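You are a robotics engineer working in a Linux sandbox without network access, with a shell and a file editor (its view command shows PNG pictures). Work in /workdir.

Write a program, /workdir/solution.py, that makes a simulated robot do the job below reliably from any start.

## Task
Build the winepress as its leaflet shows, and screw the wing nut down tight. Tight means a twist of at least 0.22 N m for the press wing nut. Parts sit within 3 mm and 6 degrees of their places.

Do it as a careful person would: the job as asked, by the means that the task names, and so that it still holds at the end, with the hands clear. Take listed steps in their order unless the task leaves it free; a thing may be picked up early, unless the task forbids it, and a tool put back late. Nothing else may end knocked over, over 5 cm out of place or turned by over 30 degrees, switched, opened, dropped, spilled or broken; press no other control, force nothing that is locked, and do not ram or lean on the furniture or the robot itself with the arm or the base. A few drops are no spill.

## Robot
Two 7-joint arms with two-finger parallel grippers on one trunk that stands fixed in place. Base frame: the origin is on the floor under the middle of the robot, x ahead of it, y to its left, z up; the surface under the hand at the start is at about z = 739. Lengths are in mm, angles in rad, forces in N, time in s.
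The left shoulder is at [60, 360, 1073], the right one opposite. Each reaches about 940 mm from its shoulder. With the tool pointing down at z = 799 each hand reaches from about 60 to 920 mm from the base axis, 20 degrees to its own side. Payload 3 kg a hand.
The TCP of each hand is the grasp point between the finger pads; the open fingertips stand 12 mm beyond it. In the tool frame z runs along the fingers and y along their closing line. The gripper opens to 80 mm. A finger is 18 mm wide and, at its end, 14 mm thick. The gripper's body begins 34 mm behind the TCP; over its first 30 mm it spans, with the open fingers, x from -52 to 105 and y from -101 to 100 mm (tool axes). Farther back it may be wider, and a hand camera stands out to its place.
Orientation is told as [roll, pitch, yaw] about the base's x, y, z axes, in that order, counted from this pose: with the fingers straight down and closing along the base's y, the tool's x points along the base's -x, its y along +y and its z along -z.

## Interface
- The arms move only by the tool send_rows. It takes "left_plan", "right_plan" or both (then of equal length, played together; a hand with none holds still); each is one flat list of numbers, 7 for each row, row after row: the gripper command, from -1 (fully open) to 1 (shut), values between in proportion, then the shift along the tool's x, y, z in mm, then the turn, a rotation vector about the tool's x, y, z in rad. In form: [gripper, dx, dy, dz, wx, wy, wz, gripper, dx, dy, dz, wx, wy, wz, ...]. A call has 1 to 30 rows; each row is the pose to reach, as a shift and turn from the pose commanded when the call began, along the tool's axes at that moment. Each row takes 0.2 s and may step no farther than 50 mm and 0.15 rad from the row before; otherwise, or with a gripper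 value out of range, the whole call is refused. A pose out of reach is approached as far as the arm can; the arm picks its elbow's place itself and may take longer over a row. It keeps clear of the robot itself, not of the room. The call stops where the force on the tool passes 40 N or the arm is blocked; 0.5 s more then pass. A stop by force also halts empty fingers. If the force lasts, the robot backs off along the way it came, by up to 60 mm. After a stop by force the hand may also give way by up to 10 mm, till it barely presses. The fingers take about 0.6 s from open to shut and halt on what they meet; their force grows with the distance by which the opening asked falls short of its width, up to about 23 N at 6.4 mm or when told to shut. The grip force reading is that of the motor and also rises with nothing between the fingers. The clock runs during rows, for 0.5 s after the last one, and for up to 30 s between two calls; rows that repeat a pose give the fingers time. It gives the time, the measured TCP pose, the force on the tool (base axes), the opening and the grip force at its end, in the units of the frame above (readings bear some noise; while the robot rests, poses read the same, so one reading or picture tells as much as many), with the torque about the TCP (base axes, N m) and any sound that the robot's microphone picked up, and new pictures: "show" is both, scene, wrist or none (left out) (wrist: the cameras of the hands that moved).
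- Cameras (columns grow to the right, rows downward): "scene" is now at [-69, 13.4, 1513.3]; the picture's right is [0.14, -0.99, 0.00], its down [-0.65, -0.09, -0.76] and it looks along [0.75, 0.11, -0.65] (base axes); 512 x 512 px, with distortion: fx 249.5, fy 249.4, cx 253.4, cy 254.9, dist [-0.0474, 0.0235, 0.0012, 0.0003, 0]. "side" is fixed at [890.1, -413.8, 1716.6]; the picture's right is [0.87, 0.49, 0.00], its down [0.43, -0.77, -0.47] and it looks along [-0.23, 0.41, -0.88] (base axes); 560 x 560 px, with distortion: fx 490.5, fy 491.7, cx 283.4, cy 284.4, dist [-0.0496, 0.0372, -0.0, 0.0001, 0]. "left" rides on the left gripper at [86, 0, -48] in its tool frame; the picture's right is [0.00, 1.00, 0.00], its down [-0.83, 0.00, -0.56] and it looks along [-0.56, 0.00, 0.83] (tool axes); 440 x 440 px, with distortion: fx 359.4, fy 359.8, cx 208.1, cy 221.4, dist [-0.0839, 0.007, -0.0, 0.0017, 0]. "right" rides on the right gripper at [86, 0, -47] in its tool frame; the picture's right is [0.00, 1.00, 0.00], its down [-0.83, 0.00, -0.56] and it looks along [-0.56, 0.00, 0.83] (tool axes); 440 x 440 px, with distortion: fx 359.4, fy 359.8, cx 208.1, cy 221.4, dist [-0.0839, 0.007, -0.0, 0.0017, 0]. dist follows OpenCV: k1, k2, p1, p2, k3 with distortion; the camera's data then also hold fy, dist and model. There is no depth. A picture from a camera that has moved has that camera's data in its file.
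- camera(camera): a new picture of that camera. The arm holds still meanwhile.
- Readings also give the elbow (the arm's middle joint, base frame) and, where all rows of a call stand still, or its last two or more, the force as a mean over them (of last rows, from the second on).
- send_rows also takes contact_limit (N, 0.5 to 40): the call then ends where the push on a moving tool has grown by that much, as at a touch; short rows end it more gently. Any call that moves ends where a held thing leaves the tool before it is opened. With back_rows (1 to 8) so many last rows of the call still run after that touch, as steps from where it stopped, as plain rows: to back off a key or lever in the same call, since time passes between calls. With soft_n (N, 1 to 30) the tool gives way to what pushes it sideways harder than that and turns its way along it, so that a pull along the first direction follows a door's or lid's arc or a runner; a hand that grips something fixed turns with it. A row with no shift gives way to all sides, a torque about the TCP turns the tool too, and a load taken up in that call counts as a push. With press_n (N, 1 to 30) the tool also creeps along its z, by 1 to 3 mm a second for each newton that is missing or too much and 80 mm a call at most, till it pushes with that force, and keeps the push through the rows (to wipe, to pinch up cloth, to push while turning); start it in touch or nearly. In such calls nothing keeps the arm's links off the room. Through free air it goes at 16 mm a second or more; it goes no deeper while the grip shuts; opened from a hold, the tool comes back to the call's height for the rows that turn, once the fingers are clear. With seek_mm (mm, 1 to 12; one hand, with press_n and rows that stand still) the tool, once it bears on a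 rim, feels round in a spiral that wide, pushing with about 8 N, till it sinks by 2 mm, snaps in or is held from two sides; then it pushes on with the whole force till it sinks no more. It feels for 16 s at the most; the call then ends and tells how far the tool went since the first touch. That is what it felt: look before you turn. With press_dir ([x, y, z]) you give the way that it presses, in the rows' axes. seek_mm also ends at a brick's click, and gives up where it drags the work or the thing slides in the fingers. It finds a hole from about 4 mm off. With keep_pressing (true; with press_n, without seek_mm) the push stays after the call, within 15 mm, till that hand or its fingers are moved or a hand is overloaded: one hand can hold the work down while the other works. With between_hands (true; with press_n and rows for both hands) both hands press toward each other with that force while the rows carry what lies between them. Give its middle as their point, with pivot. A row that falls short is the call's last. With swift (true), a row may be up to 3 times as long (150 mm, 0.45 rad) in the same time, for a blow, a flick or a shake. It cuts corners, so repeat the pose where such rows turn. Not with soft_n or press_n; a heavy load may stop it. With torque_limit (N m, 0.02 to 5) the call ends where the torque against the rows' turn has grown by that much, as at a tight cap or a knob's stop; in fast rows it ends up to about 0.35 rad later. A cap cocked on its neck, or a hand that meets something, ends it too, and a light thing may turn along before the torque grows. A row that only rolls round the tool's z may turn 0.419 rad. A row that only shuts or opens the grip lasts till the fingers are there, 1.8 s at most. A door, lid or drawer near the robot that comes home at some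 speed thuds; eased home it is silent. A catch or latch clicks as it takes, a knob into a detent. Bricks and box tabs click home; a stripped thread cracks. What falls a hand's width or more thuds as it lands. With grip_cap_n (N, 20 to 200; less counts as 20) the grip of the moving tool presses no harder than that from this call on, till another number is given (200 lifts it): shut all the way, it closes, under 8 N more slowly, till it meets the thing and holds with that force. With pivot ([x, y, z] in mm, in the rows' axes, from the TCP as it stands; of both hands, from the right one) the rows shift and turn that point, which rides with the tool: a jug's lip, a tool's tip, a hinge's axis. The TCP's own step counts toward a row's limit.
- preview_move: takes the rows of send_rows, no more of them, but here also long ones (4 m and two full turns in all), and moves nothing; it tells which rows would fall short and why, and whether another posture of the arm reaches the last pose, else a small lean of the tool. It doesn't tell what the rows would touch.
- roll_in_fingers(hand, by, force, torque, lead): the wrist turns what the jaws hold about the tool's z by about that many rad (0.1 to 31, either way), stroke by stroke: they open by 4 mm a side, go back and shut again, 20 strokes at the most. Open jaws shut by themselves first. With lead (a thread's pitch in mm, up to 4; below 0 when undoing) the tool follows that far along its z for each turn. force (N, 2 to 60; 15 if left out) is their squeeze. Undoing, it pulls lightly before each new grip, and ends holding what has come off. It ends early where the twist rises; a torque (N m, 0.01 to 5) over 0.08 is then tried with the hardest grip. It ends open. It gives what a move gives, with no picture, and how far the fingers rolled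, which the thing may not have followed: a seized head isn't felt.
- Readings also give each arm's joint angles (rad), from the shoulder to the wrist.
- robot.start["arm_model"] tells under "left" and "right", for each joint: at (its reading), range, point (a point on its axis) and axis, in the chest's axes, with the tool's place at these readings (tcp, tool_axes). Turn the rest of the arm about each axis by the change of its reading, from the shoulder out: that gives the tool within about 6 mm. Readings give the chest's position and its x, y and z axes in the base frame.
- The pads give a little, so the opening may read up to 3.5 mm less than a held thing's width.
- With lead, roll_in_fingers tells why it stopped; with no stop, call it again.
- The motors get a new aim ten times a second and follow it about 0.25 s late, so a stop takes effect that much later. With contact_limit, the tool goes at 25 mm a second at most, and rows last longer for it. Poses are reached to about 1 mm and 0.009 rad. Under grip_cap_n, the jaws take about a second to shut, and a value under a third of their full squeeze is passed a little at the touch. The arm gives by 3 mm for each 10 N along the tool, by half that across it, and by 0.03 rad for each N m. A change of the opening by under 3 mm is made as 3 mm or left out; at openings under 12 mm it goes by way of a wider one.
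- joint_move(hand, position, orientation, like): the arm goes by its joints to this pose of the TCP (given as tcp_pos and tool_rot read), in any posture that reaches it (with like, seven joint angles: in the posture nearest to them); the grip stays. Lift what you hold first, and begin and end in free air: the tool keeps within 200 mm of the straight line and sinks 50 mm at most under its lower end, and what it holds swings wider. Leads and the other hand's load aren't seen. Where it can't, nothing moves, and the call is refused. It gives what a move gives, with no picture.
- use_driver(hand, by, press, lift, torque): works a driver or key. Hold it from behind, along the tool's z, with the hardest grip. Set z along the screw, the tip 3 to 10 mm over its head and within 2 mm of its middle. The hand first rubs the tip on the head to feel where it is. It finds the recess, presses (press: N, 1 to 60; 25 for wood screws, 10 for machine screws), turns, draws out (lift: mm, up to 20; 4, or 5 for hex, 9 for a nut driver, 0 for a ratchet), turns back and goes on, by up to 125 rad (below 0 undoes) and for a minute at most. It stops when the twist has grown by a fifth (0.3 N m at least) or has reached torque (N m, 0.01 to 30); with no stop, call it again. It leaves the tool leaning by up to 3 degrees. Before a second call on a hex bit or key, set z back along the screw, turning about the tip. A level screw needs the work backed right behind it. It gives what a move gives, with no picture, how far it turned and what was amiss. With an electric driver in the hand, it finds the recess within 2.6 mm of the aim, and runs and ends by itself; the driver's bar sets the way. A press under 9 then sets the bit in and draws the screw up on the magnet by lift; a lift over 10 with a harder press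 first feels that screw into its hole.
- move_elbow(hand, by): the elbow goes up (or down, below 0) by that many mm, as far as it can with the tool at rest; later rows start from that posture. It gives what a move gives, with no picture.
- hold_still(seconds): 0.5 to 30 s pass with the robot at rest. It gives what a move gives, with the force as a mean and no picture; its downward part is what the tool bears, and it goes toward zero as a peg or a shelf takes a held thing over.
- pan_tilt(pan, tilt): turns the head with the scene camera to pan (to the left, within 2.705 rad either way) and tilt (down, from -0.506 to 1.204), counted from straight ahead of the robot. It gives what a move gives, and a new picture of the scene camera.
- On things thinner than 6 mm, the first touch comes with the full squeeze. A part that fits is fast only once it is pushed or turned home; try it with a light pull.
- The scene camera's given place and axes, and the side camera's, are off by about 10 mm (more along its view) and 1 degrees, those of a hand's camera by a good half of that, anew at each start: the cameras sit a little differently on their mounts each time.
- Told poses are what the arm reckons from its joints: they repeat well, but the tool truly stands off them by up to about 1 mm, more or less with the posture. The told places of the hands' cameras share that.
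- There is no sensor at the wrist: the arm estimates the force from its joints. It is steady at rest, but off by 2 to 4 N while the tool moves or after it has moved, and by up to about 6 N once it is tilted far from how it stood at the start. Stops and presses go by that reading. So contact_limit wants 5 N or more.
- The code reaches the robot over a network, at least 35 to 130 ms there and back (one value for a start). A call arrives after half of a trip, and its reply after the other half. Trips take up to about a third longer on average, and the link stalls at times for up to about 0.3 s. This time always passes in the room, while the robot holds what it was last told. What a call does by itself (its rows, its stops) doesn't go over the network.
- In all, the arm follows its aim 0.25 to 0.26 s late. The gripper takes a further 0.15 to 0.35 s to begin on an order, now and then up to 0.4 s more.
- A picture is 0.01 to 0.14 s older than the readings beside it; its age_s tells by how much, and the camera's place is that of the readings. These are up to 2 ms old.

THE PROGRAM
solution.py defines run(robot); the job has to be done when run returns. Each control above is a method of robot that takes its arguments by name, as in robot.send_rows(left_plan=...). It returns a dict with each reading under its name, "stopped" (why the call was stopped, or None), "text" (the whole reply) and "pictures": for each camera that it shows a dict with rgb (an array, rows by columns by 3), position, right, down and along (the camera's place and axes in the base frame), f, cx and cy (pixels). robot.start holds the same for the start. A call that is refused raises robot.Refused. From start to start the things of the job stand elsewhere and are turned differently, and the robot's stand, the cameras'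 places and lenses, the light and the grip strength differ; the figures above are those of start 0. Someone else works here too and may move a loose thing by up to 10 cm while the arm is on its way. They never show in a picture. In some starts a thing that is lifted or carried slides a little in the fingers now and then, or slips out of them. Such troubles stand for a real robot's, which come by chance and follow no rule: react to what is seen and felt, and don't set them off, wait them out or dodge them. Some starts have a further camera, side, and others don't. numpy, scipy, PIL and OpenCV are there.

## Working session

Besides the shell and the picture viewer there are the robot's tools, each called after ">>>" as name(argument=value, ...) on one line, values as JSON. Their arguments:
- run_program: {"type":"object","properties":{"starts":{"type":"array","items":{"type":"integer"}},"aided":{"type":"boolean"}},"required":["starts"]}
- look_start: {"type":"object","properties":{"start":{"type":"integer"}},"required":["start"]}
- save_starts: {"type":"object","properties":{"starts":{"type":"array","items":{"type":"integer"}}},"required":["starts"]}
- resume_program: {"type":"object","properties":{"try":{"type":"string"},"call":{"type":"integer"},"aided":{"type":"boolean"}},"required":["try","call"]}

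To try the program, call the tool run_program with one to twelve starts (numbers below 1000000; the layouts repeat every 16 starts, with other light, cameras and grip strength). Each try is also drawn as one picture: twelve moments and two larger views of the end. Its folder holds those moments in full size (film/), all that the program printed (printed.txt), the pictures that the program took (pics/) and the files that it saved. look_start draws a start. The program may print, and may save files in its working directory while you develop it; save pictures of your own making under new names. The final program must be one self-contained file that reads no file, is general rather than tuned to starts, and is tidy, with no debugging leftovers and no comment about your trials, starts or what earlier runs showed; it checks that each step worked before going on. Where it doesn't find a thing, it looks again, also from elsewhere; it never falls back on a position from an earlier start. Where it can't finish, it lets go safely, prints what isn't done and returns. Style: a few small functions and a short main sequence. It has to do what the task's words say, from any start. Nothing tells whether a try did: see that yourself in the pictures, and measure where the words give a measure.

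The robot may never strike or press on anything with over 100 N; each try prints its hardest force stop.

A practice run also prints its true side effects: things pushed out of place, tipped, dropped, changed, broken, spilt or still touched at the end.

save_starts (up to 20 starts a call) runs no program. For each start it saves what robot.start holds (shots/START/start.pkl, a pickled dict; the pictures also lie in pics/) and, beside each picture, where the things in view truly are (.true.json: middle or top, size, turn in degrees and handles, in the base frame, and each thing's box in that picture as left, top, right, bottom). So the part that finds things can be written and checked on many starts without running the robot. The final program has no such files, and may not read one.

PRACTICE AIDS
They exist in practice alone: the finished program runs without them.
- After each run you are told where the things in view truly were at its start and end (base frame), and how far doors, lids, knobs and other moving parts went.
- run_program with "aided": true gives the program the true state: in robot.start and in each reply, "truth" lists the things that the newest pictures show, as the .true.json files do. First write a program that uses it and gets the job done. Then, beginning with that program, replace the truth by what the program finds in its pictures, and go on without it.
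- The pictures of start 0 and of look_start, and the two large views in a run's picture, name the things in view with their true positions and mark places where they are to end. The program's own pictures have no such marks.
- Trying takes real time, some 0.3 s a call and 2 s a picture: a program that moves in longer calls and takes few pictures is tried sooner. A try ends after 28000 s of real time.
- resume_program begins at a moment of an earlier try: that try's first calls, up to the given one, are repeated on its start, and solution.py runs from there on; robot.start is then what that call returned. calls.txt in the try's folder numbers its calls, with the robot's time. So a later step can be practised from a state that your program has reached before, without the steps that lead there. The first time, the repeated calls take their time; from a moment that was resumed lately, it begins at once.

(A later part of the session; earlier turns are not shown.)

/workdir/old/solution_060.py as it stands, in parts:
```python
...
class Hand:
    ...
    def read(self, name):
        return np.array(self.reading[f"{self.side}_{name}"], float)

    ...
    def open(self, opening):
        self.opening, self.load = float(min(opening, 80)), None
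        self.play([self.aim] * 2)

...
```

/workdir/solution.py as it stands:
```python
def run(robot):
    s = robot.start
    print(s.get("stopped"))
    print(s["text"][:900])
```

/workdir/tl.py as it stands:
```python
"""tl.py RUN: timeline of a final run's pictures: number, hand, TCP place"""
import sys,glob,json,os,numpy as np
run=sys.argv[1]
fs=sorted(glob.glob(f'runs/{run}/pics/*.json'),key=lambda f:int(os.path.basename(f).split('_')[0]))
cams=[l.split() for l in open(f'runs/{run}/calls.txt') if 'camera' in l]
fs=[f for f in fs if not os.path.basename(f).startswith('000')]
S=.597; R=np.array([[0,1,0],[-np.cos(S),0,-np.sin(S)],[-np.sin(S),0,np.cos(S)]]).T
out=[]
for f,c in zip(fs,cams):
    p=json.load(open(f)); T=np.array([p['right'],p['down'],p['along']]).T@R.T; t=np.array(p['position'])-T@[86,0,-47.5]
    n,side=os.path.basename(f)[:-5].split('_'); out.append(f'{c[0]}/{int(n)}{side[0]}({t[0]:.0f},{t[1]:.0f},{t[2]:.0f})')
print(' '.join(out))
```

View /workdir/o226.png

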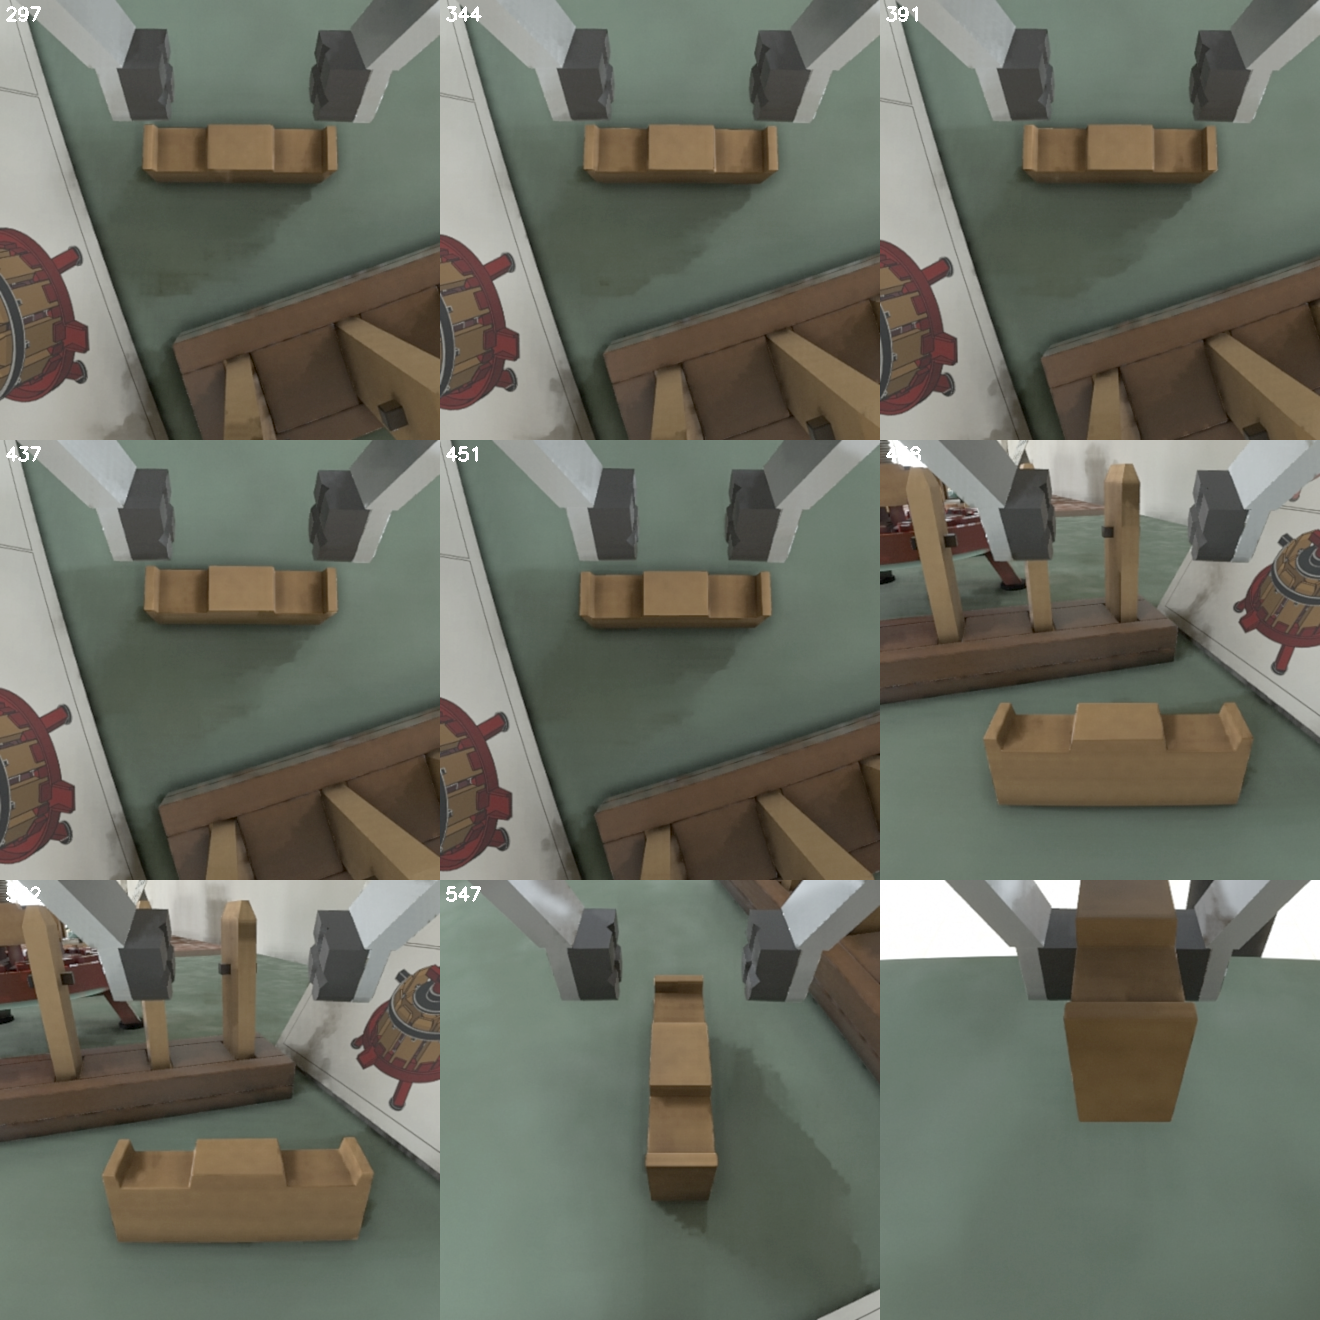

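```bash
cd /workdir && cp old/solution_060.py solution.py; python - <<'E'
import glob,re
for f in sorted(glob.glob('runs/0[3-5]*/log.txt')):
    L=[l for l in open(f).read().split('\n') if '   fit' not in l]
    for i,l in enumerate(L):
        if re.search(r'MOVE block \w+ w(30|5) ',l) and '739.0 y' in l.split('->')[1] and ' 739.0' in l.split('->')[0] and len(L)>i+2:
            g=L[i+1].split()
            print(f.split('/')[1],l[5:].replace('MOVE block ','').replace(' RELAY','')[:95],'|',' '.join(g[1:]),'|',' | '.join(x[5:].strip()[:110] for x in L[i+2:i+3]))
E
```

```text
031_start57 right w30 tilt 0.50 [744.3 -167.1 739.0 y5 l-0.0,0.0] -> [604.3 -167.1 739.0 y5 l-0.0,0.0] | gap 29.1 force 17.2 | stands [604.9 -167.0 737.6 y5 l-0.1,0.2] ([606.0, -167.0, 754.0], 5.0, 0)
033_start60 right w30 tilt 0.50 [791.5 -167.9 739.0 y-1 l-0.0,0.0] -> [670.3 -237.9 739.0 y-1 l-0.0,0.0] | gap 28.5 force 19.1 | SLIPPED stopped in row 19 (right hand): the held thing left the tool; the commanded pose is now the measured o
033_start61 right w30 tilt 0.50 [826.6 -175.3 739.0 y9 l0.0,0.0] -> [756.6 -296.5 739.0 y9 l0.0,0.0] | gap 29.0 force 19.1 | stands [756.8 -295.6 738.9 y9 l0.1,0.2] ([757.0, -297.0, 754.0], 10.0, 0)
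033_start64 right w30 tilt 0.50 [772.6 -176.0 739.0 y-177 l-0.0,0.0] -> [651.4 -246.0 739.0 y-177 l-0.0,0.0 | gap 28.9 force 17.5 | stands [651.3 -245.1 738.1 y-176 l0.2,0.4] ([650.0, -245.0, 754.0], 4.0, 0)
033_start65 right w30 tilt 0.50 [807.3 -159.9 739.0 y10 l0.0,0.0] -> [667.3 -159.9 739.0 y10 l0.0,0.0] | gap 29.1 force 17.7 | stands [668.9 -158.3 738.7 y9 l0.1,0.0] ([668.0, -158.0, 754.0], 10.0, 0)
033_start67 right w30 tilt 0.50 [824.7 -165.2 739.0 y-173 l0.0,0.0] -> [784.7 -234.5 739.0 y-173 l0.0,0.0] | gap 29.7 force 3.3 | stands [785.5 -232.2 738.2 y-173 l-0.1,0.2] ([785.0, -233.0, 754.0], 7.0, 0)
033_start69 right w30 tilt 0.50 [782.4 -197.0 739.0 y177 l-0.0,0.0] -> [642.4 -197.0 739.0 y177 l-0.0,0.0] | gap 28.8 force 17.5 | stands [644.1 -198.5 738.1 y177 l-0.0,-0.2] ([644.0, -199.0, 754.0], -3.0, 0)
033_start69 right w30 tilt 0.50 [798.3 -154.2 739.0 y-5 l0.0,0.0] -> [677.0 -224.2 739.0 y-5 l0.0,0.0] | gap 29.1 force 18.8 | stands [678.7 -224.1 738.1 y-5 l-0.0,-0.2] ([679.0, -225.0, 754.0], -5.0, 0)
043_start201 right w30 tilt 0.50 [746.9 -169.4 739.0 y5 l-0.0,0.0] -> [606.9 -169.4 739.0 y5 l-0.0,0.0] | gap 29.0 force 18.7 | stands [606.7 -170.0 737.8 y5 l-0.4,0.1] ([607.0, -167.0, 754.0], 5.0, 0)
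043_start208 right w30 tilt 0.50 [772.0 -176.9 739.0 y-177 l-0.0,-0.0] -> [650.8 -246.9 739.0 y-177 l-0.0,-0 | gap 29.0 force 15.9 | stands [648.5 -246.4 738.2 y-177 l-0.0,-0.2] ([649.0, -245.0, 754.0], 3.0, 0)
052_start70 right w30 tilt 0.50 [828.9 -159.7 739.0 y-31 l0.0,-0.0] -> [707.7 -229.7 739.0 y-31 l0.0,-0.0] | gap 29.0 force 20.5 | stands [708.6 -230.0 738.0 y-31 l0.0,-0.3] ([708.0, -229.0, 754.0], -31.0, 0)
052_start71 right w30 tilt 0.50 [820.7 -157.5 739.0 y168 l0.0,0.0] -> [699.5 -227.5 739.0 y168 l0.0,0.0] | gap 28.1 force 0.1 | CLINGS False 0.0
052_start72 right w30 tilt 0.50 [801.4 -233.4 739.0 y-177 l-0.0,0.0] -> [661.4 -233.4 739.0 y-177 l-0.0,0.0 | gap 28.9 force 17.9 | SLIPPED stopped in row 30 (right hand): the held thing left the tool; the commanded pose is now the measured o
052_start72 right w30 tilt 0.50 [838.7 -184.4 739.0 y177 l0.0,0.0] -> [838.7 -264.4 739.0 y177 l0.0,0.0] | gap 28.9 force 20.9 | stands [839.5 -264.1 737.1 y177 l0.0,0.3] ([839.0, -263.0, 754.0], -3.0, 0)
052_start73 right w30 tilt 0.50 [745.7 -166.1 739.0 y-175 l0.0,0.0] -> [605.7 -166.1 739.0 y-175 l0.0,0.0] | gap 29.0 force 16.2 | SLIPPED stopped in row 4 (right hand): the held thing left the tool; the commanded pose is now the measured on
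052_start74 right w30 tilt 0.50 [816.5 -176.8 739.0 y-5 l0.0,0.0] -> [776.5 -246.1 739.0 y-5 l0.0,0.0] | gap 29.1 force 17.5 | SLIPPED stopped in row 13 (right hand): the held thing left the tool; the commanded pose is now the measured o
052_start74 right w30 tilt 0.50 [799.8 -182.9 739.0 y176 l-0.4,0.4] -> [678.6 -252.9 739.0 y176 l-0.4,0.4] | UNWIND right (-2.49 0.75 2.29 2.56 -0.58 1.20 0.19) (-0.35 -0.49 0.05 2.59 0.03 1.04 -0.32) None | gap 29.1 force 17.9
052_start75 right w30 tilt 0.50 [767.2 -323.2 739.0 y-177 l-0.0,0.0] -> [687.2 -323.2 739.0 y-177 l-0.0,0.0 | gap 29.1 force 16.3 | stands [688.2 -322.7 738.5 y-177 l-0.0,0.2]
052_start75 right w5 tilt 0.50 [856.4 -176.6 739.0 y173 l0.0,0.0] -> [787.1 -216.6 739.0 y173 l0.0,0.0] | gap 3.9 force 23.1 | stands [787.0 -216.8 738.7 y172 l-0.2,0.2] ([788.0, -217.0, 754.0], -8.0, 0)
052_start76 right w30 tilt 0.50 [791.7 -165.3 739.0 y179 l0.0,0.0] -> [670.4 -235.3 739.0 y179 l0.0,0.0] | gap 29.0 force 18.5 | stands [669.5 -234.7 738.1 y180 l0.0,0.1] ([670.0, -236.0, 754.0], 0.0, 0)
052_start77 right w30 tilt 0.50 [828.1 -175.2 739.0 y10 l-0.0,0.0] -> [706.8 -245.2 739.0 y10 l-0.0,0.0] | gap 28.9 force 18.0 | SLIPPED stopped in row 30 (right hand): the held thing left the tool; the commanded pose is now the measured o
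059_start214 right w30 tilt 0.50 [828.0 -158.0 739.0 y-31 l0.1,0.0] -> [706.8 -228.0 739.0 y-31 l0.1,0.0] | gap 29.6 force 4.9 | stands [707.9 -227.4 738.3 y-30 l0.3,0.2]
```

```bash
cd /workdir && cmp solution.py runs/060_start229/solution.py && echo "solution.py is the file run on 220-229"; grep -nE "^\s*(import|from) " solution.py; grep -niE "#.*(trial|start [0-9]|run [0-9]|debug|todo)|truth|pickle|imwrite|[^._a-z]open\(" solution.py; grep -n "print(" solution.py; python - <<'E'
import subprocess,re
for s in range(220,230):
    T=subprocess.run(['python','tl.py',f'060_start{s}'],capture_output=True,text=True).stdout.split()
    P=[tuple(map(int,re.match(r'(\d+)/\d+\w\((-?\d+),(-?\d+),(\d+)\)',t).groups())) for t in T]
    groups=[];cur=[]
    for p in P:
        if 984<=p[3]<=997 and (not cur or p[0]-cur[-1][0]<=7): cur.append(p)
        else:
            if len(cur)>=3: groups.append(cur[0][:3])
            cur=[p] if 984<=p[3]<=997 else []
    if len(cur)>=3: groups.append(cur[0][:3])
    print(s,'searches beyond the routine checks:',len(groups)-(0 if s==228 else 4),groups)
E
```

```text
solution.py is the file run on 220-229
7:from contextlib import suppress
8:from functools import cache
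9:from itertools import chain, product
10:from typing import NamedTuple
12:import cv2
13:import numpy as np
14:from numpy import pi
15:from numpy.linalg import inv, norm
16:from scipy.spatial import ConvexHull, KDTree
17:from scipy.spatial.transform import Rotation
772:    def open(self, opening):
1803:        print("The winepress is built and its wing nut is tight.")
1805:        print(f"The winepress is not finished: {trouble}.")
220 searches beyond the routine checks: 5 [(65, 658, -177), (297, 670, -172), (386, 675, 57), (793, 547, -67), (912, 545, -67), (971, 675, 58), (1085, 675, 58), (1132, 603, -321), (1408, 675, 57)]
221 searches beyond the routine checks: 1 [(109, 559, -180), (366, 674, 58), (755, 674, 59), (858, 674, 58), (1140, 674, 59)]
222 searches beyond the routine checks: 1 [(177, 757, -175), (392, 675, 59), (790, 676, 58), (892, 675, 58), (1145, 675, 58)]
223 searches beyond the routine checks: 2 [(151, 640, -190), (423, 674, 60), (541, 674, -54), (868, 674, 59), (997, 675, 60), (1262, 675, 60)]
224 searches beyond the routine checks: 1 [(308, 615, -148), (399, 675, 57), (827, 676, 59), (927, 675, 59), (1215, 676, 58)]
225 searches beyond the routine checks: 3 [(303, 664, -118), (353, 665, -115), (415, 675, 60), (538, 739, -31), (867, 675, 61), (1009, 676, 60), (1273, 675, 60)]
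226 searches beyond the routine checks: 5 [(282, 789, -130), (326, 787, -129), (370, 783, -135), (433, 792, -132), (476, 785, -136), (571, 674, 60), (1010, 675, 60), (1224, 674, 60), (1497, 672, 59)]
227 searches beyond the routine checks: 1 [(305, 759, -187), (368, 674, 59), (745, 675, 59), (866, 675, 61), (1128, 674, 60)]
228 searches beyond the routine checks: 2 [(223, 736, -306), (335, 631, 62)]
229 searches beyond the routine checks: 1 [(271, 632, -152), (399, 675, 58), (802, 674, 59), (894, 674, 59), (1171, 675, 58)]
```

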